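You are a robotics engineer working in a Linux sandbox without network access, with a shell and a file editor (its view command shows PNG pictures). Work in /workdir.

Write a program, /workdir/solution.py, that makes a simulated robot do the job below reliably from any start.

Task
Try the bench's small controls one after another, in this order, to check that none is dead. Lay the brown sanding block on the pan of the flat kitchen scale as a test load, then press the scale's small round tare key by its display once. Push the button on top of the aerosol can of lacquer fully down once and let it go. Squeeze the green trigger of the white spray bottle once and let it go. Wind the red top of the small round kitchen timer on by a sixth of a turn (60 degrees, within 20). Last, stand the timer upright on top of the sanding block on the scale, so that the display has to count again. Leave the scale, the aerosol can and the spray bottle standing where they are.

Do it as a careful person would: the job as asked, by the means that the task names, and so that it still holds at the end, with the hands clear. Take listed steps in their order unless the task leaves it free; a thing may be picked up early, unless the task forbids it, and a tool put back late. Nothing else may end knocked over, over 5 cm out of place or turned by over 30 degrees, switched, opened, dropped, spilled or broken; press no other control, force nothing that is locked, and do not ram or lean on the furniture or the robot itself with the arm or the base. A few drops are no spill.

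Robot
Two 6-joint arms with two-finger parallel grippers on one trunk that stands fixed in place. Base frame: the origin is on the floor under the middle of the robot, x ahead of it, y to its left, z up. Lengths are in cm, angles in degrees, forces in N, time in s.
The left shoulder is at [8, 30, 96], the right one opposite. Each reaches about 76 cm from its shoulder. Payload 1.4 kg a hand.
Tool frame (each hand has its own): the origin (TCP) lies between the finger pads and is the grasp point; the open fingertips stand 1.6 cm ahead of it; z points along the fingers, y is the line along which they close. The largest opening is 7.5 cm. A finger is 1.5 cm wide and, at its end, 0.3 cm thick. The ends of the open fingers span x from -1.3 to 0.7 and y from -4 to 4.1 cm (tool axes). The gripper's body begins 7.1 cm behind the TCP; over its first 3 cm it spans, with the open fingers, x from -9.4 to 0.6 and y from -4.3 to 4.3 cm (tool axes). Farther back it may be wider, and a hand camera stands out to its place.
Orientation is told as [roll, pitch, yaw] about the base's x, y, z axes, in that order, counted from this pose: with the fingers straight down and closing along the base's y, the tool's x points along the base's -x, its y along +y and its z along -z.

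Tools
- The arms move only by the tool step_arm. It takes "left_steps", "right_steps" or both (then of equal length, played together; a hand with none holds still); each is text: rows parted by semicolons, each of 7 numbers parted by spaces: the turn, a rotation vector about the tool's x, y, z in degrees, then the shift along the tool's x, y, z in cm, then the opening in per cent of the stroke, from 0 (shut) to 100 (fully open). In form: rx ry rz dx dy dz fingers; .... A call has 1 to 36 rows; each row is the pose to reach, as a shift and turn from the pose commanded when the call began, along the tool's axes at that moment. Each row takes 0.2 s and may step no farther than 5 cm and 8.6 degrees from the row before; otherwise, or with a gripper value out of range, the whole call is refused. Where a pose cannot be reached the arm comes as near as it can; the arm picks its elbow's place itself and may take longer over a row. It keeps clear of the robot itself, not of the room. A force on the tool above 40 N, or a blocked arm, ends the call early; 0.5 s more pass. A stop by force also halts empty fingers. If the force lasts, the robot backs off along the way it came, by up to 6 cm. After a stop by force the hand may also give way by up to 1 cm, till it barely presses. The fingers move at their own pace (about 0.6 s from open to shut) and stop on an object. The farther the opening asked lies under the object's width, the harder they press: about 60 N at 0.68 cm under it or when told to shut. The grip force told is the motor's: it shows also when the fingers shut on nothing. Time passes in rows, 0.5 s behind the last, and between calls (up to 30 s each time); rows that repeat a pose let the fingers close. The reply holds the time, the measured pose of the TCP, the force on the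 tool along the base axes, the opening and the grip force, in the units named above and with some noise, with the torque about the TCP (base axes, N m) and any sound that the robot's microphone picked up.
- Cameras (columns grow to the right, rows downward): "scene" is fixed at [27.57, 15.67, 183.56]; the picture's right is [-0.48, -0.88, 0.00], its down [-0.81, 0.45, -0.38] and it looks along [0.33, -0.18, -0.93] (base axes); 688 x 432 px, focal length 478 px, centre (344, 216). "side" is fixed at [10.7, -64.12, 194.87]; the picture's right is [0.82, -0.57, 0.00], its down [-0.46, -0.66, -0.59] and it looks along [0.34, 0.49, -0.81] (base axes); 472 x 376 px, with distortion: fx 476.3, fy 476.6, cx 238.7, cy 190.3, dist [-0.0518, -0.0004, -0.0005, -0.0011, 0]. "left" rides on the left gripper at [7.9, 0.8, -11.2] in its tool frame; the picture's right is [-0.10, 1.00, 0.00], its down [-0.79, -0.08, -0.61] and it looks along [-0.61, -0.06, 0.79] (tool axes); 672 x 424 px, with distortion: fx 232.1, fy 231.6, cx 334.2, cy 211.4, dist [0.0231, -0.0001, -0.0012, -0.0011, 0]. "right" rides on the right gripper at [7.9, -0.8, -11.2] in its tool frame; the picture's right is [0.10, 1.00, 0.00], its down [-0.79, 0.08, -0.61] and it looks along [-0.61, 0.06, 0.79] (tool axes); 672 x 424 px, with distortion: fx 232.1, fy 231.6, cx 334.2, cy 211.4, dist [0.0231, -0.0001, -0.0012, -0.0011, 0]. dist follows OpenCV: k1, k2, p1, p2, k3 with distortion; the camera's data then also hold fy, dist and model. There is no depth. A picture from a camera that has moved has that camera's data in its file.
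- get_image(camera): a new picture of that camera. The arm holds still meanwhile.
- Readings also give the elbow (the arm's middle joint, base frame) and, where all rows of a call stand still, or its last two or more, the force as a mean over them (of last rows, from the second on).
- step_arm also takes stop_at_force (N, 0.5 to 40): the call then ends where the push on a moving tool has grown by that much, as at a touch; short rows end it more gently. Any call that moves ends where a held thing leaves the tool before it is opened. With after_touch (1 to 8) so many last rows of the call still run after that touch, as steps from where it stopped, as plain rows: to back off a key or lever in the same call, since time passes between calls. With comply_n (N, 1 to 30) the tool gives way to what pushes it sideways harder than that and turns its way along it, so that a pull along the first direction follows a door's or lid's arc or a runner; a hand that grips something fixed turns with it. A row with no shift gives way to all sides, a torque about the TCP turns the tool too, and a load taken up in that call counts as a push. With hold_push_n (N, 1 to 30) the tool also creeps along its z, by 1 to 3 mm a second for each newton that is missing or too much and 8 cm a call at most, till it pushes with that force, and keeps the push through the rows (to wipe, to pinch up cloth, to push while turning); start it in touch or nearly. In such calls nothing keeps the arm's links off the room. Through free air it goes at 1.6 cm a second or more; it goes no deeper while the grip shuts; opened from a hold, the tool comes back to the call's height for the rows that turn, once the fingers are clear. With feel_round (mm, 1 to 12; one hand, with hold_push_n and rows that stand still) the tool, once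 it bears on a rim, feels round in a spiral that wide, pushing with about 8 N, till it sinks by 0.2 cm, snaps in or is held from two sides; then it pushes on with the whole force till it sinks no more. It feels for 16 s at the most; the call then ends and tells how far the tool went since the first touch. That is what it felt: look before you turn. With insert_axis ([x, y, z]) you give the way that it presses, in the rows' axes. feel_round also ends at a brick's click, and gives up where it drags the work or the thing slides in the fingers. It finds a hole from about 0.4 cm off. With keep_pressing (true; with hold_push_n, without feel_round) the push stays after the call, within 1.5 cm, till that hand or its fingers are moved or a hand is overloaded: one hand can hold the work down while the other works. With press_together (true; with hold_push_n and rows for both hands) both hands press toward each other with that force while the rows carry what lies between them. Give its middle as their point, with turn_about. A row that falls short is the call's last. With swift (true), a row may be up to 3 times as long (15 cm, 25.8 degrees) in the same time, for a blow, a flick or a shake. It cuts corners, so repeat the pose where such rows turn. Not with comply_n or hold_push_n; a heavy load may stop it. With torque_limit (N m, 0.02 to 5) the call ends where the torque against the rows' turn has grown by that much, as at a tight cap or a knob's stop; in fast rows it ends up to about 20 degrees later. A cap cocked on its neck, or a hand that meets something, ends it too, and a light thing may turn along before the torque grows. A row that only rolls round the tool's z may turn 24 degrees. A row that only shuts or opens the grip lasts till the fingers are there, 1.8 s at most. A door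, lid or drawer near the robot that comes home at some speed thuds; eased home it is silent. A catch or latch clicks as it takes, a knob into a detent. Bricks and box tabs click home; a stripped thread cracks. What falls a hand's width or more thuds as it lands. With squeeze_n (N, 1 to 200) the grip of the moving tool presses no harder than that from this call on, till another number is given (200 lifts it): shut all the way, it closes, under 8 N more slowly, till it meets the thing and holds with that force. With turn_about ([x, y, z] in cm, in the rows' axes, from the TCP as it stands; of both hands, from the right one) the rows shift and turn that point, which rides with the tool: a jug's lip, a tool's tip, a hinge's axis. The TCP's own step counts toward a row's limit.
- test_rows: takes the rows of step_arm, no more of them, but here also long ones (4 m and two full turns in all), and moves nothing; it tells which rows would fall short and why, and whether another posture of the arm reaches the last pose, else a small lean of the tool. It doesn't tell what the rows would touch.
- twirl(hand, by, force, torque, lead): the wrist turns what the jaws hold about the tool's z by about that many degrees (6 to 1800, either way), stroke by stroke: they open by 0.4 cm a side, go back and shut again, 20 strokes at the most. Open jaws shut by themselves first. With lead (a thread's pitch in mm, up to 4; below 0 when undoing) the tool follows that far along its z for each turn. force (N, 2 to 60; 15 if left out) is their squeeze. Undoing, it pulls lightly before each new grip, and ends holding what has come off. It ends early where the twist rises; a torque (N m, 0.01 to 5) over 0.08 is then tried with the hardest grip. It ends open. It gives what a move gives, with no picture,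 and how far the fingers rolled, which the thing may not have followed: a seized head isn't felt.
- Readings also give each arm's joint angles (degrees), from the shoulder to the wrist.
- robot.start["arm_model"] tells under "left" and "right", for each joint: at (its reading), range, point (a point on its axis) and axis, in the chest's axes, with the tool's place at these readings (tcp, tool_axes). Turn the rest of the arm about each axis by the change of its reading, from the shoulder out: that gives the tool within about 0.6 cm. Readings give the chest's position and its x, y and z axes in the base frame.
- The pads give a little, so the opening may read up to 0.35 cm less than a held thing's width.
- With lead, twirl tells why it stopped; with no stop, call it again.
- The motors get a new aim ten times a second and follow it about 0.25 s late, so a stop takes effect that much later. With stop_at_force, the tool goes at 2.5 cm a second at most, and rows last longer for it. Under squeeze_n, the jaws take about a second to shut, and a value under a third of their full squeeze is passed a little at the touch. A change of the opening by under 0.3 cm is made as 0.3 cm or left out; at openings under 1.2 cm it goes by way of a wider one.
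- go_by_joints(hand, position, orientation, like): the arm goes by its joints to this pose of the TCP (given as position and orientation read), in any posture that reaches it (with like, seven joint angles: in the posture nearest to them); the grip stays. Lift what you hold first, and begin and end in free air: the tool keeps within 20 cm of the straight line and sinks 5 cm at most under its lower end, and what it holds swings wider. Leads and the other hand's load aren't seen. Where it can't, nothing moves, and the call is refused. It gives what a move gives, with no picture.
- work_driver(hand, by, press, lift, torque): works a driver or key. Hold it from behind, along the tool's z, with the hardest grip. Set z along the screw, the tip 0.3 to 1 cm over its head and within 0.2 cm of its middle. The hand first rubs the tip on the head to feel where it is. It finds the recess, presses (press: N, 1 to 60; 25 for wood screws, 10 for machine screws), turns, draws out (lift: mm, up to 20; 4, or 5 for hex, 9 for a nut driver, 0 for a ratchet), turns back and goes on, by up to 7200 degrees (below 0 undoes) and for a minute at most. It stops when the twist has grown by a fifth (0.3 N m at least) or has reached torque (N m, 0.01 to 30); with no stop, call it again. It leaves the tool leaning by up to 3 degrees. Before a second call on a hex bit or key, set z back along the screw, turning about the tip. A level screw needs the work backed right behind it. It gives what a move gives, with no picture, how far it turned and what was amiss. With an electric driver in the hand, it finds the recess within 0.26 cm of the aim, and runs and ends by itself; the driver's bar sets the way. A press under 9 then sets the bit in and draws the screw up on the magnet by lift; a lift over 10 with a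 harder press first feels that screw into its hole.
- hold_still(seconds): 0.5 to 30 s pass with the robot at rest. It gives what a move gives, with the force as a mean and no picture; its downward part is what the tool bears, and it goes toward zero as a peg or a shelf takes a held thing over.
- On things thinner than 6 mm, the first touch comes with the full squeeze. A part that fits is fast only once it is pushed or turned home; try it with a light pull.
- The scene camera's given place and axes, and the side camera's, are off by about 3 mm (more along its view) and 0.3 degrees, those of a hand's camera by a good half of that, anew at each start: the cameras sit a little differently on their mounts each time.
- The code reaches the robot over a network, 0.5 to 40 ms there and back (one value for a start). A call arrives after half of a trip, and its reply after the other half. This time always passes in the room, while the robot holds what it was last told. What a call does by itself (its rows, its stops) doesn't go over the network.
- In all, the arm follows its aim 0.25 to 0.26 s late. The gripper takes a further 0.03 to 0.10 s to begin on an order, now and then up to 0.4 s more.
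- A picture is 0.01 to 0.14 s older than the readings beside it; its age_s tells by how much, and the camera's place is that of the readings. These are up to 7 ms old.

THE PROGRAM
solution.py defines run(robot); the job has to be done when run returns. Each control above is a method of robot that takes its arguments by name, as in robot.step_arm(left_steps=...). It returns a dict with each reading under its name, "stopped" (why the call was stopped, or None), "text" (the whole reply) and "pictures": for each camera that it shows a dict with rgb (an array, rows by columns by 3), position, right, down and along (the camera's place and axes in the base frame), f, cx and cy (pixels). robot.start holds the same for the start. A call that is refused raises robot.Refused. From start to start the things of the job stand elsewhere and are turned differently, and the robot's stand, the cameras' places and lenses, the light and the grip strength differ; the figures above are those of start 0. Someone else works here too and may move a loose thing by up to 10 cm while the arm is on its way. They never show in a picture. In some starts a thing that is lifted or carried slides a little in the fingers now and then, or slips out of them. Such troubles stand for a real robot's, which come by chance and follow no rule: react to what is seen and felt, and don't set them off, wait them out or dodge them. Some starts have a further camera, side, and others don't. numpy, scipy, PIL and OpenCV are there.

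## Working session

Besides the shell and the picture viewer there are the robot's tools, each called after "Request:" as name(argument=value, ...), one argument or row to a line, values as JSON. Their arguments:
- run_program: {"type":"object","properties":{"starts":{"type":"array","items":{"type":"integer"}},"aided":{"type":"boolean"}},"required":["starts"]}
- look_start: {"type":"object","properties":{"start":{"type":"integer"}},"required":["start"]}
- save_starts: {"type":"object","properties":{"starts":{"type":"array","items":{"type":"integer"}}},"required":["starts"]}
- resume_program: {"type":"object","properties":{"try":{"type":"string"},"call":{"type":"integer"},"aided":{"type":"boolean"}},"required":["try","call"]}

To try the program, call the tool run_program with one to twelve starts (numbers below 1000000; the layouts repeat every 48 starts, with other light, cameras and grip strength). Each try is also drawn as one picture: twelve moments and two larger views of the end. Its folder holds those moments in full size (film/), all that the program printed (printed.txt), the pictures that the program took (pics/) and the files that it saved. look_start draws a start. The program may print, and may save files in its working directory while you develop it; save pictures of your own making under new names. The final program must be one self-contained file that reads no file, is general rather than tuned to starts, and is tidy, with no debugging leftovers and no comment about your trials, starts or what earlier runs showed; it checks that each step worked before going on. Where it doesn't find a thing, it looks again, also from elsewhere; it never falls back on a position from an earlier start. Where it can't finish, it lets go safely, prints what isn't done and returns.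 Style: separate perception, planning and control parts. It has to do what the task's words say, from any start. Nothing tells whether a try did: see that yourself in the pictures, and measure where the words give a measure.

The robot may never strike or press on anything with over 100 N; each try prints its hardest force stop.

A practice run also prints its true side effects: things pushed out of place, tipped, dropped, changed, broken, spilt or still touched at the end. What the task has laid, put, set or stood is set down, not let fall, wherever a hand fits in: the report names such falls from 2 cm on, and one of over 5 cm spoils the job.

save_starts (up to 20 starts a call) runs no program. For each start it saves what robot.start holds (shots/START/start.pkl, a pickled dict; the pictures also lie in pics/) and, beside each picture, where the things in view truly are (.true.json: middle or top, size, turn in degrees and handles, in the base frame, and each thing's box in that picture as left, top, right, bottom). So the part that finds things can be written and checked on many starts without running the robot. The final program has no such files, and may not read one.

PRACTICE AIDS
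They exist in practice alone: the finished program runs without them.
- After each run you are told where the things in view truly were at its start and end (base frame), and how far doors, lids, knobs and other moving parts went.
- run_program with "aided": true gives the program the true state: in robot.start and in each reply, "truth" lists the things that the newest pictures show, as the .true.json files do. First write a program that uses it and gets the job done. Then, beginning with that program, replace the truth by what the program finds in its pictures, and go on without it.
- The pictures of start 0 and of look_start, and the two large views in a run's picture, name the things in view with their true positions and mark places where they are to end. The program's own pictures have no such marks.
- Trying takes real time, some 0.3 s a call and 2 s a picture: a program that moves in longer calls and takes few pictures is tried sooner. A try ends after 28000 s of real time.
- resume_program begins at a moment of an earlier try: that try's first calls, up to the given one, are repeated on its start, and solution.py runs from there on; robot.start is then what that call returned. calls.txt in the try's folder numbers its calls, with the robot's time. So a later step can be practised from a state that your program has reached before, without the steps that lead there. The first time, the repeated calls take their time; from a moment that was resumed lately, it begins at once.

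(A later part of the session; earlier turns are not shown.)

View /workdir/out/ends_048.png

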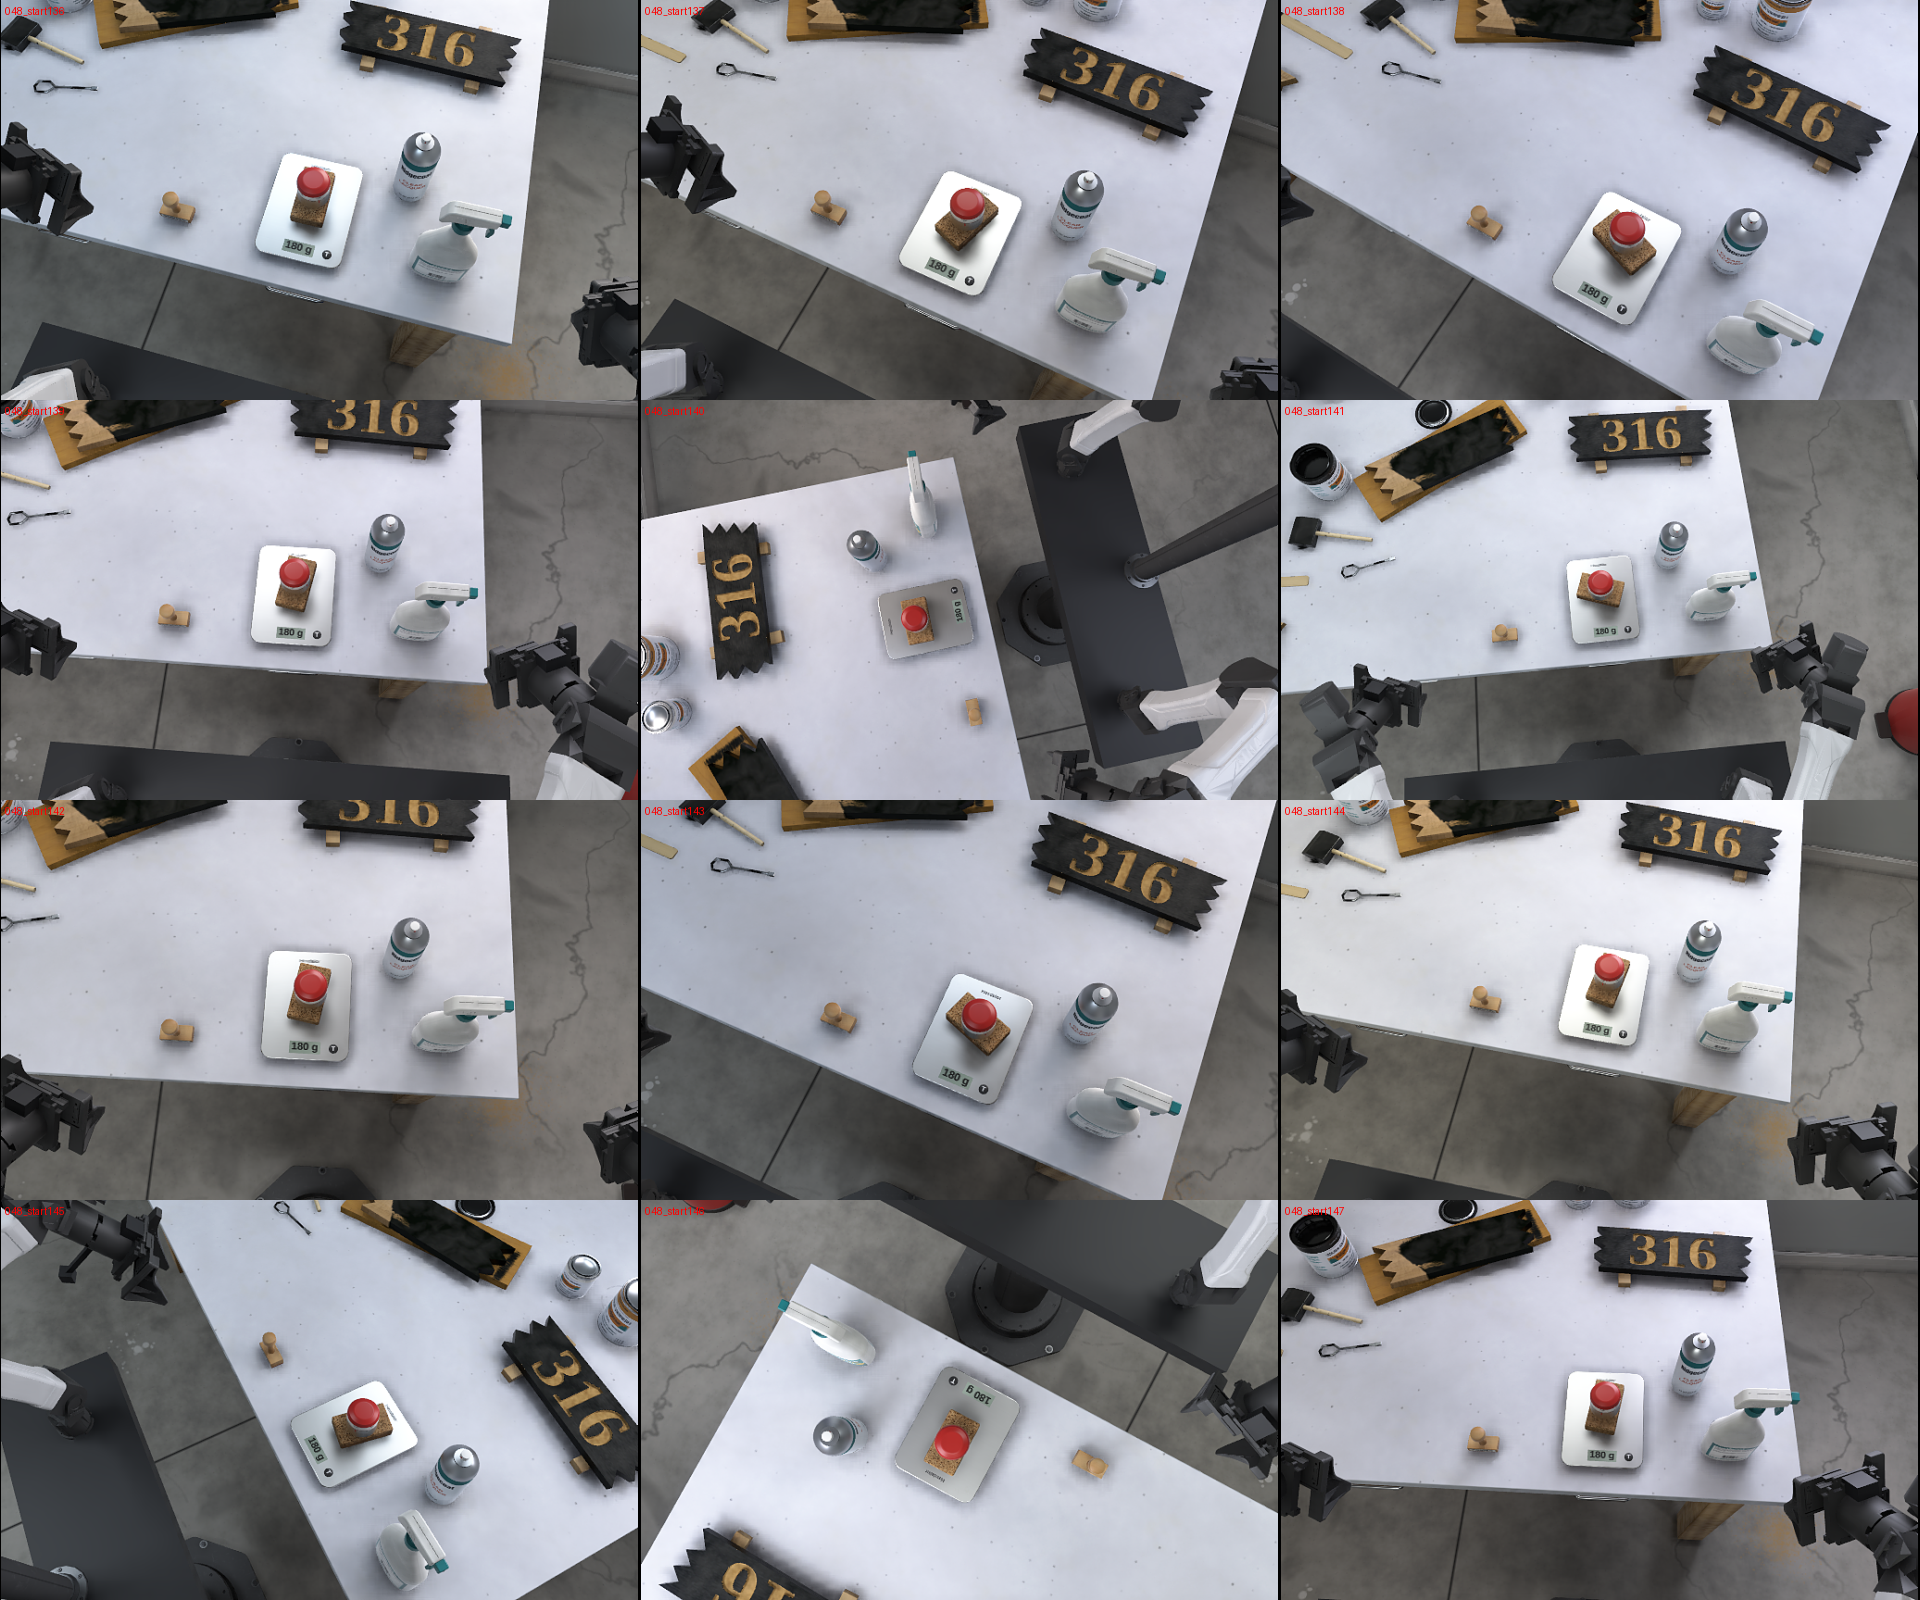

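```bash
cd /workdir; sed -n 1275,1726p solution.py
```

```text
def eased(count):
    """Fractions of a way, a row each, that begin and end slowly."""
    return (1 - np.cos(np.linspace(0, np.pi, count + 1)[1:])) / 2


class Hand:
    """Moves one soft arm and its gripper. Its command is the aim plus a lead that overcomes friction."""

    FRICTION = np.array([0.2, 0.7, 0.6, 0.45, 0.3, 0.3])  # the lead that a moving joint needs

    def __init__(self, robot, name, readings):
        self.robot, self.name, self.readings = robot, name, readings
        self.arm = Arm(robot.start, name)
        self.fingers, self.load, self.sounds = 100.0, None, []
        self.way_out = None  # while the hand is at a thing: the move, in its own frame, that takes it clear
        self.resync()

    @property
    def reading(self):
        return np.array(self.readings[f"{self.name}_joint angles"], float)[Arm.JOINTS]

    @property
    def posture(self):
        return self.reading + self.arm.offsets

    @property
    def pose(self):
        return self.arm.poses(self.posture)[0]

    @property
    def aimed_pose(self):
        return self.arm.poses(self.aim + self.arm.offsets)[0]

    @property
    def opening(self):
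        return float(np.clip(self.readings[f"{self.name}_opening"], 0, STROKE))

    def balls(self):
        centres, radii = self.arm.balls(self.posture, self.opening)
        return np.c_[centres[0], radii]

    def resync(self):
        """Makes the command the pose that is read, so that it is known again."""
        self.aim, self.command = self.reading, self.reading
        self.lead, self.strain = np.zeros(6), np.zeros(6)
        with contextlib.suppress(self.robot.Refused):
            self.readings.update(self.robot.go_by_joints(
                hand=self.name, position=self.readings[f"{self.name}_position"],
                orientation=self.readings[f"{self.name}_orientation"]))

    def send(self, commands, **options):
        """Plays commanded joint angles as rows, with long steps split."""
        rows = [self.command]
        for command in commands:
            change = change_between(*self.arm.poses([rows[-1], command]))
            count = 1 + int(max(np.linalg.norm(change[:3]) / 4.5, np.linalg.norm(change[3:]) / 7))
            rows.extend(np.linspace(rows[-1], command, count + 1)[1:])
        for chunk in np.array_split(np.array(rows[1:]), (len(rows) + 34) // 36):
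            steps = inverse(self.arm.poses(self.command)) @ self.arm.poses(chunk)
            table = np.c_[rotation_vector(steps), steps[:, :3, 3], np.full(len(steps), self.fingers)]
            text = ";".join(" ".join(f"{value:.3f}" for value in row) for row in table)
            try:
                reply = self.robot.step_arm(**{f"{self.name}_steps": text}, **options)
            except self.robot.Refused as refusal:
                reply = {"stopped": str(refusal)}
            self.readings.update(reply)
            self.command = chunk[-1]
            self.sounds.append(str(reply.get("heard", "")))
            trouble = reply["stopped"] or next((key for key in reply if "out of reach" in key), None)
            if trouble:
                self.resync()
                raise Failure(f"the {self.name} arm was stopped ({trouble})")

    def commands(self, poses, pushes=0.0, at=None):
        """The commands that lead the hand through poses while it bears down at a point (or its TCP)."""
        postures = self.arm.postures(poses)
        if np.isnan(postures).any():
            raise Failure("a pose on the way is out of reach")
        commands = []
        for tool, posture, push in zip(poses, postures, np.broadcast_to(pushes, len(poses))):
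            aim = posture - self.arm.offsets
            self.lead = np.clip(self.lead + 3 * (aim - self.aim), -self.FRICTION, self.FRICTION)
            self.aim = aim
            force = UP * ((WEIGHTS[self.load.name] if self.load else 0.0) - push)
            self.strain = self.arm.strain(posture, force, tool[:3, 3] if at is None else at)
            commands.append(aim + self.lead + self.strain)
        return commands

    def follow(self, poses, pace=2.0):
        """Goes through poses in straight lines, easing in and out, at pace cm a row on average."""
        path = []
        for a, b in zip([self.aimed_pose, *poses], poses):
            path.extend(between(a, b, eased(int(travel(a, b) / pace) + 3)))
        self.send(self.commands(np.array(path + path[-1:] * 2)))

    def back_off(self):
        """Leaves the thing that the hand is at, upward first if that is where the way out leads."""
        if self.way_out is not None:
            start, end, self.way_out = self.aimed_pose, self.aimed_pose @ self.way_out, None
            self.follow([shifted(start, np.clip(end[2, 3] - start[2, 3], 0, 1.5) * UP), end], pace=0.9)

    def miss(self, goal):
        """How far the hand is off a pose; its height and its turn matter less."""
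        return np.linalg.norm(change_between(self.pose, goal) * [1, 1, 0.5, 0.1, 0.1, 0.1])

    def settle(self, goal):
        """Corrects the command until the joints are read at the goal."""
        self.aim = self.arm.postures(goal)[0] - self.arm.offsets
        for _ in range(4):
            if self.miss(goal) < 0.2:
                break
            error = self.aim - self.reading
            way = np.sign(error)
            lead = way * np.clip((self.command - self.strain - self.reading) * way, 0.6 * self.FRICTION,
                                 2.5 * self.FRICTION)
            command = np.where(np.abs(error) > 0.06, self.aim + lead + self.strain, self.command)
            self.send(np.linspace(self.command, command, 3)[[1, 2, 2, 2]])
        self.lead = np.clip(self.command - self.strain - self.aim, -self.FRICTION, self.FRICTION)

    def bear_down(self, tool, pushes, at=None):
        """Comes slowly to a pose and stays there while the downward push takes these values, a row each."""
        count = int(travel(self.aimed_pose, tool) / 0.25)
        phases = np.r_[np.arange(1, count + 1) / (count + 1), np.ones(len(pushes))]
        self.send(self.commands(between(self.aimed_pose, tool, phases), np.r_[np.zeros(count), pushes], at))

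    def twist(self, axis, angle, push, lift):
        """Bears down or lifts, turns clockwise about an upright axis and eases off, all in one call."""
        rise, turn = np.linspace(0, 1, 5), eased(int(angle / 3.5) + 4)
        parts, efforts = np.r_[np.zeros(4), turn, np.ones(7)], np.r_[rise[1:], np.ones(len(turn)), rise[::-1], 0, 0]
        poses = [shifted(turned(self.aimed_pose, -angle * part * UP, axis), lift * effort * UP)
                 for part, effort in zip(parts, efforts)]
        self.send(self.commands(np.array(poses), push * efforts))

    def set_fingers(self, opening, squeeze=40):
        if self.fingers != 100 * opening / STROKE:
            self.fingers = 100 * opening / STROKE
            self.send([self.command] * 7, squeeze_n=squeeze)

    def is_holding(self):
        """Whether the shut fingers stand as far apart as the block and the timer are wide."""
        return self.fingers == 0 and 5.6 < self.opening < 6.7


# =============================================================================
# The job
# =============================================================================

HOVER = 0.9  # the height over a button at which the fingers are aligned
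KEY_PUSHES = [2, 4, 5, 5]
# A touch first, then a brisk push, so that the button does not chatter; eased off, or the arm counts as blocked.
BUTTON_PUSHES = [1, 2, 2.5, 2.5, 2.5, 8, 12, 16, 19, 19, 19, 19, 19, 14, 9, 4, 2, 2, 2]
WINDING_PUSH = 12.0
DIAL_AIM, DIAL_ENOUGH, LONGEST_STROKE = 68.0, 58.0, 35.0  # a little past 60, as the timer runs down


class Job:
    """The steps of the bench check. Each makes sure that it has worked, and may be begun again."""

    def __init__(self, robot):
        self.readings = dict(robot.start)
        self.hands = {name: Hand(robot, name, self.readings) for name in HANDS}
        self.arms = {name: hand.arm for name, hand in self.hands.items()}
        self.eyes = Eyes(robot, self.hands)
        self.places = self.eyes.places
        self.dial = Dial()
        self.clicks = {"scale": 0, "can": 0, "bottle": 0}  # heard from each thing's control

    # ---- getting about ----

    def go(self, hand, goal):
        way = route(hand.arm, hand.aimed_pose, goal, hand.opening, self.places, hand.load)
        hand.follow(way, pace=1.2 if hand.load else 2.0)

    def park(self, *names):
        for name in names:
            if travel(self.hands[name].pose, PARKS[name]) > 4:
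                self.go(self.hands[name], PARKS[name])

    def take_turn(self, name):
        """The hand that is to work next, after the other one has made room."""
        self.park(*set(HANDS) - {name})
        return self.hands[name]

    def look_round(self):
        """Finds the things with the hands out of the way, and from over the bench if some stay hidden."""
        self.park(*HANDS)
        missing = self.eyes.survey([*self.eyes.fixed, *HANDS])
        for name, lookout in LOOKOUTS:
            if missing:
                self.go(self.take_turn(name), lookout)
                missing &= self.eyes.survey([*self.eyes.fixed, name])
        self.park(*HANDS)
        if missing:
            raise Failure(f"cannot find the {' and the '.join(sorted(missing))}")

    def reach(self, name, plan):
        """Brings a hand to the standoff of a planned approach to a thing, in sight of it."""
        for _ in range(3):
            approach = plan(self.arms, self.places)
            hand, planned_for = self.take_turn(approach.hand), self.places[name]
            self.go(hand, planned_for @ approach.standoff)
            hand.set_fingers(approach.opening)
            if self.eyes.look(hand, name) and travel(planned_for, self.places[name]) < 2.5:
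                return hand, approach
        raise Failure(f"cannot get a clear sight of the {name}")

    def close_in(self, hand, name, approach, above):
        """Goes from the standoff to the work pose. Gives the view from there, or None if the thing is amiss."""
        def goal():
            return shifted(self.places[name] @ approach.work, above * UP)

        hand.follow([self.places[name] @ approach.standoff], pace=0.7)
        hand.settle(self.places[name] @ approach.standoff)
        hand.way_out = inverse(approach.work) @ approach.standoff
        hand.follow([goal()], pace=0.7)
        for tolerance in (0.3, 0.38, 0.45):
            if travel(hand.pose, goal()) > 2.0:
                break
            hand.settle(goal())
            view = self.eyes.look(hand, name)
            if not view or hand.miss(goal()) < tolerance:
                return view
        return None

    def get_at(self, name, plan, above=0.0):
        """Brings a hand to the work pose of a plan, or just above it. Gives the hand, approach and view."""
        for _ in range(3):
            hand, approach = self.reach(name, plan)
            view = self.close_in(hand, name, approach, above)
            if view:
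                return hand, approach, view
            hand.back_off()
        raise Failure(f"cannot get the fingers to the {name}")

    # ---- carrying ----

    def is_seated(self, name, share=1.0):
        """Whether a thing stands upright on its seat, within a share of the leeway there."""
        base, point, leeway = SEATS[name]
        offset = transform(inverse(self.places[base]), self.places[name][:3, 3]) - point
        return np.all(np.abs(offset) < share * leeway)

    def check_seat(self, name):
        if not self.is_seated(name, 1.2):
            raise Failure(f"the {name} has not stayed on the {SEATS[name][0]}")

    def check_load(self, hand, name=None):
        """Looks at the load, and at the named thing. Gives whether that and the others are where they were."""
        seen = self.eyes.look(hand, name)
        if not hand.is_holding():
            raise Failure(f"the {hand.load.name} has slipped out")
        return seen is not None

    def pick(self, hand, name):
        hand.set_fingers(0)
        if not hand.is_holding():
            raise Failure(f"the fingers have missed the {name}")
        hand.load = Load(name, inverse(hand.pose) @ self.places.pop(name))
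        hand.follow([shifted(hand.aimed_pose, CARRY_HEIGHT * UP)], pace=0.7)
        self.check_load(hand)
        if hand.load.slide > 0.9:
            self.set_down(hand)
            raise Failure(f"the {name} needs a new grip")

    def put(self, hand, approach):
        """Carries the load over its goal (on a base, or on the bench), aligns it by sight and lowers it."""
        def tool(height):
            goal = self.places[approach.base] @ approach.goal if approach.base else approach.goal
            return shifted(plan_setting(hand.arm, self.places, hand.load, approach.work, goal), height * UP)

        for _ in range(5):
            self.go(hand, tool(CARRY_HEIGHT))
            hand.settle(tool(CARRY_HEIGHT))
            seen = self.check_load(hand, approach.base)
            if approach.base in SEATS:
                self.check_seat(approach.base)
            if seen and travel(hand.pose, tool(CARRY_HEIGHT)) < 1.2:
                hand.follow([tool(1.0), tool(-0.4)], pace=0.4)
                return
        raise Failure(f"cannot align the {hand.load.name}")

    def let_go(self, hand):
        """Opens the fingers and draws them back."""
        if hand.load:
            name, place, hand.load = hand.load.name, hand.pose @ hand.load.place, None
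            self.eyes.put(name, standing(place[:3, 3], yaw_of(place)))
        hand.set_fingers(STROKE)
        hand.back_off()

    def set_down(self, hand):
        """Lowers the load onto whatever is under it, and lets it go."""
        hull = transform(hand.pose @ hand.load.place, hull_of(hand.load.name))
        drop = np.min(hull[:, 2] - surface_under(hull, self.places))
        with contextlib.suppress(Failure):
            hand.follow([shifted(hand.pose, -(max(drop, 0) + 0.4) * UP)], pace=0.4)
        self.let_go(hand)

    def seat(self, name):
        """Sets a thing on its seat, unless it is there."""
        if self.is_seated(name):
            return
        for leg in range(4):
            hand, approach, _ = self.get_at(name, functools.partial(plan_carry, name=name))
            self.pick(hand, name)
            self.put(hand, approach)
            self.let_go(hand)
            if not self.eyes.look(hand, name):
                self.look_round()
            if self.is_seated(name, 1.0 if leg else 0.8):
                return
        raise Failure(f"the {name} will not stay on the {SEATS[name][0]}")

    # ---- the controls ----

    @contextlib.contextmanager
    def working(self, hand, name):
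        """Counts a thing's clicks, even if the move is cut short, so that it is never worked twice."""
        hand.sounds.clear()
        try:
            yield
        finally:
            self.clicks[name] += sum(sound.count("click") for sound in hand.sounds)
        if not self.clicks[name]:
            raise Failure(f"the control of the {name} does not click")

    def press(self, hand, name, approach, point, pushes):
        """Presses a button down once with the shut fingers."""
        place = self.places[name]
        with self.working(hand, name):
            hand.bear_down(place @ approach.work, pushes, transform(place, point))
            hand.back_off()

    def twist(self, hand, angle, push, lift=0.0):
        """Turns the timer's dial clockwise. Pushed down, its body stays; lifted, it turns along."""
        hand.set_fingers(0)
        if not hand.is_holding():
            raise Failure("the fingers have missed the dial")
        self.dial.is_known = False
        hand.twist(self.places["timer"][:3, 3], angle, push, lift)
        hand.set_fingers(STROKE)

    def read_dial(self, view):
        """Whether the dial is now known to be wound far enough."""
        if view:
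            self.dial.read(view, self.places["timer"], self.readings["time_s"])
        return self.dial.is_known and self.dial.angle >= DIAL_ENOUGH

    # ---- the steps ----

    def find_things(self):
        """The left hand begins low among the things, so it rises and is put away first."""
        self.eyes.survey([*self.eyes.fixed, *HANDS])
        left = self.hands["left"]
        if left.pose[2, 3] < BENCH_TOP + 12:
            left.follow([shifted(left.pose, 7 * UP)])
        self.park("left")
        self.eyes.survey([*self.eyes.fixed, "left"])
        self.look_round()

    def lay_block(self):
        self.seat("block")

    def press_tare(self):
        if not self.clicks["scale"]:
            self.seat("block")
            hand, approach, _ = self.get_at("scale", plan_key, HOVER)
            self.check_seat("block")
            self.press(hand, "scale", approach, TARE_KEY, KEY_PUSHES)

    def push_can(self):
        if not self.clicks["can"]:
            hand, approach, _ = self.get_at("can", plan_button, HOVER)
            self.press(hand, "can", approach, CAN_BUTTON, BUTTON_PUSHES)

    def squeeze_trigger(self):
        if not self.clicks["bottle"]:
            hand = self.get_at("bottle", plan_trigger)[0]
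            with self.working(hand, "bottle"):
                hand.set_fingers(0, squeeze=35)
                self.let_go(hand)

    def wind_timer(self):
        """Winds stroke by stroke, reading the dial; while its pointer is hidden, turns the whole timer."""
        for _ in range(40):
            hand, approach, view = self.get_at("timer", plan_winding)
            wound = self.read_dial(view)
            if not wound:
                if self.dial.is_known:
                    self.twist(hand, min(approach.turn, LONGEST_STROKE, DIAL_AIM - self.dial.angle), WINDING_PUSH)
                else:
                    self.twist(hand, approach.turn, -WEIGHTS["timer"], lift=0.6)
                wound = self.read_dial(self.eyes.look(hand, "timer"))
            self.let_go(hand)
            if wound:
                return
        raise Failure("the dial does not turn")

    def stand_timer(self):
        self.look_round()
        if not self.is_seated("timer"):
            self.seat("block")
            self.seat("timer")
            self.look_round()
        self.check_seat("block")
        self.check_seat("timer")

    # ---- when a step goes wrong ----

    def free(self, hand):
        """Sets down what a hand still holds, and takes it away from the things."""
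        if hand.load and hand.is_holding():
            with contextlib.suppress(Failure):
                self.go(hand, shifted(plan_refuge(hand.arm, hand.pose, self.places, hand.load), CARRY_HEIGHT * UP))
            self.set_down(hand)
        if hand.load or hand.opening > 1:
            self.let_go(hand)
        hand.back_off()
        self.park(hand.name)

    def attempt(self, step, tries=5):
        """Does a step. After any trouble it frees the hands, looks round and begins the step again."""
        for tries_left in reversed(range(tries)):
            try:
                return step()
            except (Failure, ValueError) as trouble:
                for hand in self.hands.values():
                    with contextlib.suppress(Failure, ValueError):
                        self.free(hand)
                if not tries_left:
                    raise Failure(trouble) from trouble
                with contextlib.suppress(Failure, ValueError):
                    self.look_round()


def run(robot):
    job = Job(robot)
    steps = [("find the things", job.find_things),
             ("lay the block on the scale", job.lay_block),
             ("press the tare key", job.press_tare),
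             ("push the can's button", job.push_can),
             ("squeeze the trigger", job.squeeze_trigger),
             ("wind the timer", job.wind_timer),
             ("stand the timer on the block", job.stand_timer)]
    for index, (_, step) in enumerate(steps):
        try:
            job.attempt(step)
        except Failure as trouble:
            print(f"Stopped, as {trouble}. Not done: " + "; ".join(words for words, _ in steps[index:]) + ".")
            return
    clicks = ", ".join(f"{name} {count}" for name, count in job.clicks.items())
    print(f"All steps are done. Clicks heard: {clicks}. The dial was read at {job.dial.angle:.0f} degrees.")
```

```bash
cd /workdir; cat dev/build.py; echo ------; cat dev/can8.py; echo ------; cat runs/048_start144/calls.txt | cut -c1-200 | sed -n 30,75p
```

```text
import sys,glob
def source(parts='abcdefgh'):
    return ''.join(open(f).read() for f in sorted(glob.glob('/workdir/src/[a-z]_*.py')) if f.split('/')[-1][0] in parts)
if __name__=='__main__':
    s=source(sys.argv[1] if len(sys.argv)>1 else 'abcdefgh')
    for f in sys.argv[2:]: s+='\n\n'+open(f).read()
    open('/workdir/solution.py','w').write(s); print(len(s.splitlines()),'lines')
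------
def _raw(s,commands,**opt):
    rows=[s.command]
    for c in commands:
        ch=change_between(*s.arm.poses([rows[-1],c])); n=1+int(max(np.linalg.norm(ch[:3])/4.5,np.linalg.norm(ch[3:])/7))
        rows.extend(np.linspace(rows[-1],c,n+1)[1:])
    chunk=np.array(rows[1:]); steps=inverse(s.arm.poses(s.command))@s.arm.poses(chunk)
    table=np.c_[rotation_vector(steps),steps[:,:3,3],np.full(len(steps),s.fingers)]
    r=s.robot.step_arm(**{s.name+'_steps':';'.join(' '.join('%.3f'%v for v in row) for row in table)},**opt)
    s.readings.update(r); s.command=chunk[-1]
    return r
def _rep(tag,hand,r,W):
    b=_TRUTH['lacquer spray button']; c=_TRUTH['lacquer spray can']
    extra={k:v for k,v in r.items() if not k.startswith(('left','right','chest','pict','truth','text','time'))}
    print(tag,'t%.1f'%r['time_s'],'now',b['now'],'bz',b['centre'],'tilt',c['tilt'],'F',r[hand.name+'_ft_force'],'d',(inverse(W)@hand.pose)[:3,3],extra)
def _run(robot):
    job=Job(robot); job.attempt(job.find_things)
    def begin():
        hand,ap,_=job.get_at('can',plan_button,HOVER); P=job.places['can']; W=P@ap.work; at=transform(P,CAN_BUTTON)
        hand.bear_down(W,[1,2,2.5,2.5,2.5],at); return hand,W,at
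    def cm(hand,W,at,p): return hand.commands(np.array([W]*len(p)),np.array(p,float),at)
    def lag(hand,W,at,f):
        q=hand.arm.postures(W)[0]; return np.linalg.norm(hand.arm.poses(q+hand.arm.strain(q,-UP*f,at))[0,:3,3]-W[:3,3])
    for n,H in ((3,30),(6,30),(10,30),(15,30),(25,30),(25,20)):
        hand,W,at=begin(); A=hand.arm
        F=max(f for f in np.arange(2,19.1,.25) if lag(hand,W,at,f)<15.0)
        C0=A.poses(hand.command)[0]; full=A.poses(cm(hand,W,at,[F]))[0]; axis=unit((full-hand.aimed_pose)[:3,3]+(hand.pose-A.poses(hand.reading)[0])[:3,3])
        last=A.postures(shifted(full,-8*axis))[0]
        rows=list(np.linspace(hand.command,last,4)[1:])+[last]*(n-3); t0=hand.readings['time_s']
        try: r=_raw(hand,rows,hold_push_n=H,insert_axis=list(map(float,C0[:3,:3].T@axis))); _rep('n%d H%d F%.1f dt%.1f'%(n,H,F,r['time_s']-t0),hand,r,W)
        except robot.Refused as e: print('refused',e)
        if n==3: print(axis,r['text'][:900])
        if not r['stopped']:
            r=robot.hold_still(seconds=.5); hand.readings.update(r); _rep('  after',hand,r,W)
        hand.sounds.clear(); hand.resync(); hand.follow([shifted(W,HOVER*UP)],pace=.7); hand.back_off(); print('  ',''.join(hand.sounds))
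------
30 59.1 s step_arm
31 62.4 s step_arm
32 62.5 s get_image
33 69.3 s step_arm
34 74.9 s step_arm
35 79.2 s step_arm
36 79.2 s get_image
37 81.4 s step_arm
38 82.7 s step_arm
39 85.8 s step_arm
40 87.2 s step_arm
41 87.2 s get_image
42 89.5 s step_arm
43 92.8 s step_arm
44 97.6 s step_arm
45 97.7 s get_image
46 99.3 s step_arm
47 102.6 s step_arm
48 102.7 s get_image
49 108.9 s step_arm
50 112.7 s step_arm
51 119.3 s step_arm
52 121.6 s step_arm
53 121.6 s get_image
54 123.3 s step_arm
55 126.5 s step_arm
56 126.5 s get_image
57 129.4 s step_arm
58 131.5 s step_arm
59 134.8 s step_arm
60 139.2 s step_arm
61 144.6 s step_arm
62 144.6 s get_image
63 146.2 s step_arm
64 147.6 s step_arm
65 150.5 s step_arm
66 150.5 s get_image
67 152.0 s step_arm
68 153.3 s step_arm
69 154.7 s step_arm
70 156.1 s step_arm
71 156.1 s get_image
72 157.6 s step_arm
73 157.6 s get_image
74 160.2 s step_arm
75 165.8 s step_arm
```

```bash
cd /workdir; ls runs | sed 's/_start.*//' | uniq -c | tail -22; for n in 5 6 7; do echo "--- can$n"; cat dev/can$n.py | cut -c1-220; done; sed -n 1060,1125p solution.py; grep -n "def strain" -A12 solution.py
```

```text
      1 027
      1 028
      1 029
     12 030
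     12 031
      3 032
      3 033
     12 034
      4 035
      3 036
     12 037
      2 038
      4 039
      3 040
      5 041
     12 042
      2 043
      2 044
     12 045
     12 046
     12 047
     12 048
--- can5
_B=[1,2,2.5,2.5,2.5,8,12,16,19,19,19,19,19,14,9,4,2,2,2]
def _can():
    t=_TRUTH.get('lacquer spray') or next(v for k,v in _TRUTH.items() if 'lacquer' in k and 'button' not in k)
    return np.array(t['centre'][:2]),t['tilt']
def _run(robot):
    global FINGER_EDGE
    job=Job(robot); job.attempt(job.find_things)
    for dy in _DY:
        for ez in _EZ:
            FINGER_EDGE=np.array([.85,0,ez])
            hand,ap,_=job.get_at('can',plan_button,HOVER); P=job.places['can']; W=P@ap.work
            c0,_=_can(); err=(inverse(W[:3,:3])@np.r_[P[:2,3]-c0,0])[1:]
            W=W@pose((0,dy,0)); at=transform(P,CAN_BUTTON)
            hand.follow([shifted(W,HOVER*UP)],pace=.7); hand.settle(shifted(W,HOVER*UP))
            hand.sounds.clear()
            try: hand.bear_down(W,_B,at); stop=''
            except Failure as e: stop=str(e)[:60]
            d=(inverse(W)@hand.pose)[:3,3]
            hand.back_off(); n=''.join(hand.sounds).count('click')
            robot.get_image(camera='scene'); c1,tilt=_can()
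            print('%s dy%+.1f ez%.1f err%s n%d d%s moved%s tilt%s %s'%(hand.name[0],dy,ez,err.round(1),n,d.round(1),(inverse(W[:3,:3])@np.r_[c1-c0,0])[1:].round(1),tilt,stop))
            if tilt>20: return
_DY=(0,.4,-.4,.7,-.7,1.0,-1.0); _EZ=(-2.2,-.5)
--- can6
_B=np.array([1,2,2.5,2.5,2.5,8,12,16,19,19,19,19,19,14,9,4,2,2,2])
def _can():
    t=_TRUTH['lacquer spray can']
    return np.array(t['centre'][:2]),t['tilt']
def _run(robot):
    global FINGER_EDGE
    FINGER_EDGE=np.array([.85,0,_EZ])
    job=Job(robot); job.attempt(job.find_things); out=[]
    for mag in _MAG:
        hand,ap,_=job.get_at('can',plan_button,HOVER); P=job.places['can']; W=P@ap.work; at=transform(P,CAN_BUTTON)
        for nm,way in(('z-',-W[:3,2]),('z+',W[:3,2]),('y-',-W[:3,1]),('y+',W[:3,1])):
            way=unit(way*[1,1,0]); c0,_=_can()
            count=int(travel(hand.aimed_pose,W)/.25); ph=np.r_[np.arange(1,count+1)/(count+1),np.ones(len(_B))]; pushes=np.r_[np.zeros(count),_B]
            cm=hand.commands(between(hand.aimed_pose,W,ph),pushes,at); q=hand.arm.postures(W)[0]
            cm=[c+hand.arm.strain(q,way*mag*max(p-2.5,0)/16.5,at) for c,p in zip(cm,pushes)]
            hand.sounds.clear()
            try: hand.send(cm); stop=''
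            except Failure as e: stop='!'
            hand.follow([shifted(W,HOVER*UP)],pace=.7); n=''.join(hand.sounds).count('click')
            robot.get_image(camera='scene'); c1,tilt=_can(); mv=np.linalg.norm(c1-c0)
            out.append('%s%g:%d%s%s'%(nm,mag,n,stop,' MOVED%.1f t%d'%(mv,tilt) if mv>.15 or tilt else ''))
            if tilt>20 or mv>1: print(hand.name,_tool(W),' '.join(out)); return
        hand.back_off()
    print(hand.name,_tool(W),' '.join(out))
_MAG=(1.5,2.5,3.5,4.5,6); _EZ=-2.2
--- can7
def _raw(s,commands,**opt):
    rows=[s.command]
    for c in commands:
        ch=change_between(*s.arm.poses([rows[-1],c])); n=1+int(max(np.linalg.norm(ch[:3])/4.5,np.linalg.norm(ch[3:])/7))
        rows.extend(np.linspace(rows[-1],c,n+1)[1:])
    chunk=np.array(rows[1:]); steps=inverse(s.arm.poses(s.command))@s.arm.poses(chunk)
    table=np.c_[rotation_vector(steps),steps[:,:3,3],np.full(len(steps),s.fingers)]
    r=s.robot.step_arm(**{s.name+'_steps':';'.join(' '.join('%.3f'%v for v in row) for row in table)},**opt)
    s.readings.update(r); s.command=chunk[-1]
    return r
def _rep(tag,hand,r,W):
    b=_TRUTH['lacquer spray button']; c=_TRUTH['lacquer spray can']
    extra={k:v for k,v in r.items() if not k.startswith(('left','right','chest','pict','truth','text','time'))}
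    print(tag,'t%.1f'%r['time_s'],'now',b['now'],'bz',b['centre'],'tilt',c['tilt'],'F',r[hand.name+'_ft_force'],'d',(inverse(W)@hand.pose)[:3,3],extra)
def _run(robot):
    job=Job(robot); job.attempt(job.find_things)
    def begin():
        hand,ap,_=job.get_at('can',plan_button,HOVER); P=job.places['can']; W=P@ap.work; at=transform(P,CAN_BUTTON)
        hand.bear_down(W,[1,2,2.5,2.5,2.5],at); return hand,W,at
    def cm(hand,W,at,p): return hand.commands(np.array([W]*len(p)),np.array(p,float),at)
    def lag(hand,W,at,f):
        q=hand.arm.postures(W)[0]; return np.linalg.norm(hand.arm.poses(q+hand.arm.strain(q,-UP*f,at))[0,:3,3]-W[:3,3])
    hand,W,at=begin()
    X=max(f for f in np.arange(2,19.1,.25) if lag(hand,W,at,f)<8.0); print('X',X,'lag19',lag(hand,W,at,19))
    r=_raw(hand,cm(hand,W,at,[8,12,16,19,19,19,19,19,14,X,X])); _rep('ease',hand,r,W)
    if r['stopped']: hand.resync()
    else: hand.bear_down(W,[4,2,2,2],at)
    hand.back_off()
    for tag,p,opt in (('hp',[5,X,X,X,X,X,X,X,X,X,X,X,X,X,X,X,X],dict(hold_push_n=14)),
                      ('hpk',[5,X,X,X,X,X,X,X,X,X,X,X,X,X,X,X,X],dict(hold_push_n=14,keep_pressing=True)),
                      ('hp19',[8,12,16,19,19,19,19,19],dict(hold_push_n=17)),
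                      ('sf',[8,12,16,19,19,19,19,19],dict(stop_at_force=12))):
        hand,W,at=begin()
        if 'hold_push_n' in opt:
            C=hand.arm.poses(hand.command+hand.arm.offsets)[0]; opt['insert_axis']=list(map(float,C[:3,:3].T@-UP))
        try: r=_raw(hand,cm(hand,W,at,p),**opt); _rep(tag,hand,r,W)
        except robot.Refused as e: print(tag,'refused',e)
        r=robot.hold_still(seconds=.5); hand.readings.update(r); _rep('  after',hand,r,W)
        hand.resync(); hand.follow([shifted(W,HOVER*UP)],pace=.7); hand.back_off()
        for _ in range(150):
            ahead = dijkstra(costs, indices=1, return_predecessors=True)[1]
            if ahead[0] < 0:
                break
            way = [0]
            while way[-1] != 1:
                way.append(ahead[way[-1]])
            for a, b in set(zip(way, way[1:])) - checked:
                fractions = np.linspace(0, 1, int(travel(nodes[a], nodes[b]) / 1.2) + 3)
                if spare(between(nodes[a], nodes[b], fractions), margin).min() < 0:
                    costs[a, b] = costs[b, a] = np.inf
                    break
                checked.add((a, b))
            else:
                return list(nodes[way[1:]])
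    raise Failure("there is no free way")


def best_approach(arms, places, name, opening, options):
    """The best of options (standoff and work pose in the thing's frame, and a cost) for either hand."""
    poses, costs = np.array([option[:2] for option in options]), np.array([option[2] for option in options])
    poses = np.stack([poses[:, 0], [between(a, b, [0.5])[0] for a, b in poses], poses[:, 1]], axis=1)
    ratings = {hand: rate(arm, places[name] @ poses, opening, places, name) - costs for hand, arm in arms.items()}
    hand = max(ratings, key=lambda hand: ratings[hand].max())
    best = np.argmax(ratings[hand])
    if not np.isfinite(ratings[hand][best]):
        raise Failure(f"no hand can get at the {name}")
    return Approach(hand, opening, poses[best, 0], poses[best, 2], ratings[hand][best])


def plan_key(arms, places):
    """The tip of the shut fingers, steep on the tare key."""
    options = []
    for azimuth, tilt in itertools.product(range(-180, 180, 10), range(10, 50, 5)):
        axes = tool_axes(azimuth, tilt)
        work = pose(TARE_KEY + TIP_RADIUS * UP - axes @ TIP, axes)
        options.append((backed(work), work, abs(tilt - 25) / 50 + abs(azimuth) / 300))
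    return best_approach(arms, places, "scale", 0.0, options)


def plan_button(arms, places):
    """The shut fingers laid flat on the can's button, where they cannot slide off."""
    options = []
    for azimuth, tilt in itertools.product(range(-180, 180, 5), (87, 82)):
        axes = tool_axes(azimuth, tilt)
        work = pose(CAN_BUTTON - axes @ FINGER_EDGE, axes)
        options.append((backed(work, 6.5, 2.0), work, (87 - tilt) / 20))
    return best_approach(arms, places, "can", 0.0, options)


def plan_trigger(arms, places):
    """The fingertips from the side round the bottle's neck and trigger, best from a little below the head."""
    options = []
    for side, skew, tilt in itertools.product((0, 180), (0, -4, 4, -8, 8), range(85, 110, 3)):
        axes = tool_axes(side + skew, tilt)
        work = pose(TRIGGER_GRIP + axes[:, 2] * [-0.9, -0.9, 1.5], axes)
        options.append((backed(work, 6.0, -0.5), work, abs(skew) / 10 + (106 - tilt) / 20))
    return best_approach(arms, places, "bottle", STROKE, options)


def grip_pose(tilt, tip_height, back=0.0):
    """The hand round a thing, in its frame: pointing along its x, with the fingertips at a height."""
    axes = tool_axes(0, tilt)
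    return pose((-back, 0, tip_height + TIP_RADIUS - (axes @ TIP)[2]), axes)


430:    def strain(self, posture, force, at):
431-        """How far past a posture the soft joints must be commanded to exert a force at a point."""
432-        torque = np.degrees(force @ self.jacobian(posture, at)[:3]) / 100
433-        return np.degrees(torque / self.STIFFNESS)
434-
435-    def sensitivity(self, posture):
436-        """How the hand's true pose changes for a degree of each offset."""
437-        here, home = (self.jacobian(q, self.poses(q)[0, :3, 3]) for q in (posture, self.HOME))
438-        here[:3] -= home[:3] * self.WRIST
439-        return here
440-
441-    def pose_doubt(self, posture):
442-        """Covariance of the hand's true pose."""
```

```bash
cd /workdir; for d in $(ls -d runs/04[0-4]_*); do echo "== $d $(wc -l < $d/printed.txt)"; done | head -60; cat dev/wrap.py
```

```text
== runs/040_start61 14
== runs/040_start73 14
== runs/040_start74 14
== runs/041_start61 1
== runs/041_start66 1
== runs/041_start70 1
== runs/041_start73 1
== runs/041_start74 1
== runs/042_start83 1
== runs/042_start84 1
== runs/042_start85 1
== runs/042_start86 1
== runs/042_start87 1
== runs/042_start88 1
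== runs/042_start89 1
== runs/042_start90 1
== runs/042_start91 1
== runs/042_start92 1
== runs/042_start93 1
== runs/042_start95 1
== runs/043_start61 10
== runs/043_start74 10
== runs/044_start61 35
== runs/044_start74 34
import pickle, time, traceback
np.set_printoptions(precision=2,suppress=True,linewidth=220)
_run=run
def lean_of(a): return np.degrees(np.arccos(np.clip(a[2,2],-1,1)))
_LOG=[]; _OUT=open('out.txt','w'); _TRUTH={}; _T=[0]
def say(*a): print('%5.1f #%d'%(_T[0],len(_LOG)-1),*a,file=_OUT,flush=True)
class _Rec:
    def __init__(s,r): s.r=r; s.start=r.start; s.Refused=r.Refused; _LOG.append(('start',{},r.start)); s.note(r.start)
    def note(s,o):
        for t in o.get('truth',[]): _TRUTH[t['name']]=t
        _T[0]=o.get('time_s',_T[0])
    def __getattr__(s,n):
        def f(**k):
            try: o=getattr(s.r,n)(**k)
            except s.r.Refused as e: _LOG.append((n,k,None)); say('REFUSED',n,e); raise
            _LOG.append((n,k,o)); s.note(o)
            if o.get('stopped'): say('STOP',o['stopped'])
            if o.get('heard'): say('HEARD',o['heard'])
            return o
        return f
def _trace(cls,name,fmt):
    f=getattr(cls,name)
    def g(*a,**k):
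        r=f(*a,**k); x=fmt(r,*a,**k)
        if x: say(name,x)
        return r
    setattr(cls,name,g)
def _pl(n,p): return '%s(%.1f,%.1f,%.1f|%d%s)'%(n[:2],*p[:3,3],yaw_of(p),'' if lean_of(p)<1 else ' lean%d'%lean_of(p))
def _tool(p):
    z=p[:3,2]; return '(%.1f,%.1f,%.1f az%d t%d)'%(*p[:3,3],bearing(z-p[:3,0]),np.degrees(np.arccos(-z[2])))
def _tr():
    out=[]
    for k,n in(('sanding block','bl'),('kitchen timer','ti')):
        t=_TRUTH.get(k)
        if t: out.append('%s%s|%d,%d'%(n,t['centre'],t['yaw'],t['tilt']))
    return ' '.join(out+[str(_TRUTH[k]['now']) for k in('dial','kitchen scale tare button','lacquer spray button','spray bottle trigger') if k in _TRUTH])
_offs={}
def _view(r,s,c):
    o=s.occluders(); t=' '.join('%s%.2f'%(n[:2],C.support()) for n,p in o.items() for C in[Contour(r,n,p,o)] if C.in_sight>.6)
    if c in HANDS:
        h=s.hands[c]; d=change_between(h.arm.poses(h.reading+_offs.get(c,0))[0],h.pose); _offs[c]=h.arm.offsets
        t+=' d=%s'%d.round(1)
        if h.load: t+=' load '+_pl(h.load.name,h.pose@h.load.place)
    return c+' '+t
_trace(Eyes,'view',_view)
_trace(Eyes,'search',lambda r,s,n,v:'%s %s'%(n,_pl(n,s.places[n]) if r else 'NOT FOUND'))
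_trace(Eyes,'survey',lambda r,s,*a:' '.join(_pl(n,p) for n,p in s.places.items()))
_trace(Eyes,'look',lambda r,s,h,n,*a:'%s %s  T %s'%('ok' if r else 'NO',_pl(n,s.places[n]) if n else '',_tr()))
_trace(Hand,'follow',lambda r,s,p,*a,**k:'%s %d %s lag %s'%(s.name[0],len(p),_tool(p[-1]),change_between(p[-1],s.pose).round(1)))
_trace(Hand,'settle',lambda r,s,p,*a,**k:'%s'%change_between(p,s.pose))
_trace(Hand,'bear_down',lambda r,s,p,*a,**k:'%s F %s T %s'%(change_between(p,s.pose),s.readings[s.name+'_ft_force'],_tr()))
_trace(Hand,'twist',lambda r,s,p,*a,**k:'%s %s T %s'%(a,change_between(s.aimed_pose,s.pose),_tr()))
_trace(Hand,'set_fingers',lambda r,s,*a,**k:'%s %.2f T %s'%(a,s.opening,_tr()))
import sys
_fr=Job.free
def _free(s,h):
    e=sys.exc_info()[1]
    if h.name=='left' and e: say('TROUBLE',repr(e) if isinstance(e,Failure) else traceback.format_exc(),_tr())
    return _fr(s,h)
Job.free=_free
_dr=dial_reading
def dial_reading(*a):
    r=_dr(*a); say('dial',r,_tr()); return r
for _n in('lay_block','press_tare','push_can','squeeze_trigger','wind_timer','stand_timer'): _trace(Job,_n,lambda r,s:'========== DONE')
def run(robot):
    try: _run(_Rec(robot))
    except Exception: say(traceback.format_exc()); print(traceback.format_exc()[-400:])
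    finally:
        say('cpu',time.process_time()); pickle.dump(_LOG,open('log.pkl','wb'))
import copy
_STATES=[]; _ev=Eyes.view
def _view2(s,c,*a,**k):
    _STATES.append(dict(i=len(_LOG),camera=c,caller=sys._getframe(1).f_code.co_name,wanted=sys._getframe(1).f_locals.get('name'),places=dict(s.places),mounts=s.mounts,truth=dict(_TRUTH),
        hands={n:dict(offsets=h.arm.offsets,shift=h.arm.shift,doubt=h.arm.doubt.copy(),load=h.load and (h.load.name,h.load.place),readings={k:v for k,v in h.readings.items() if k.startswith(n)}) for n,h in s.hands.items()}))
    return _ev(s,c,*a,**k)
Eyes.view=_view2
_run2=run
def run(robot):
    try: _run2(robot)
    finally: pickle.dump(_STATES,open('states.pkl','wb'))
```

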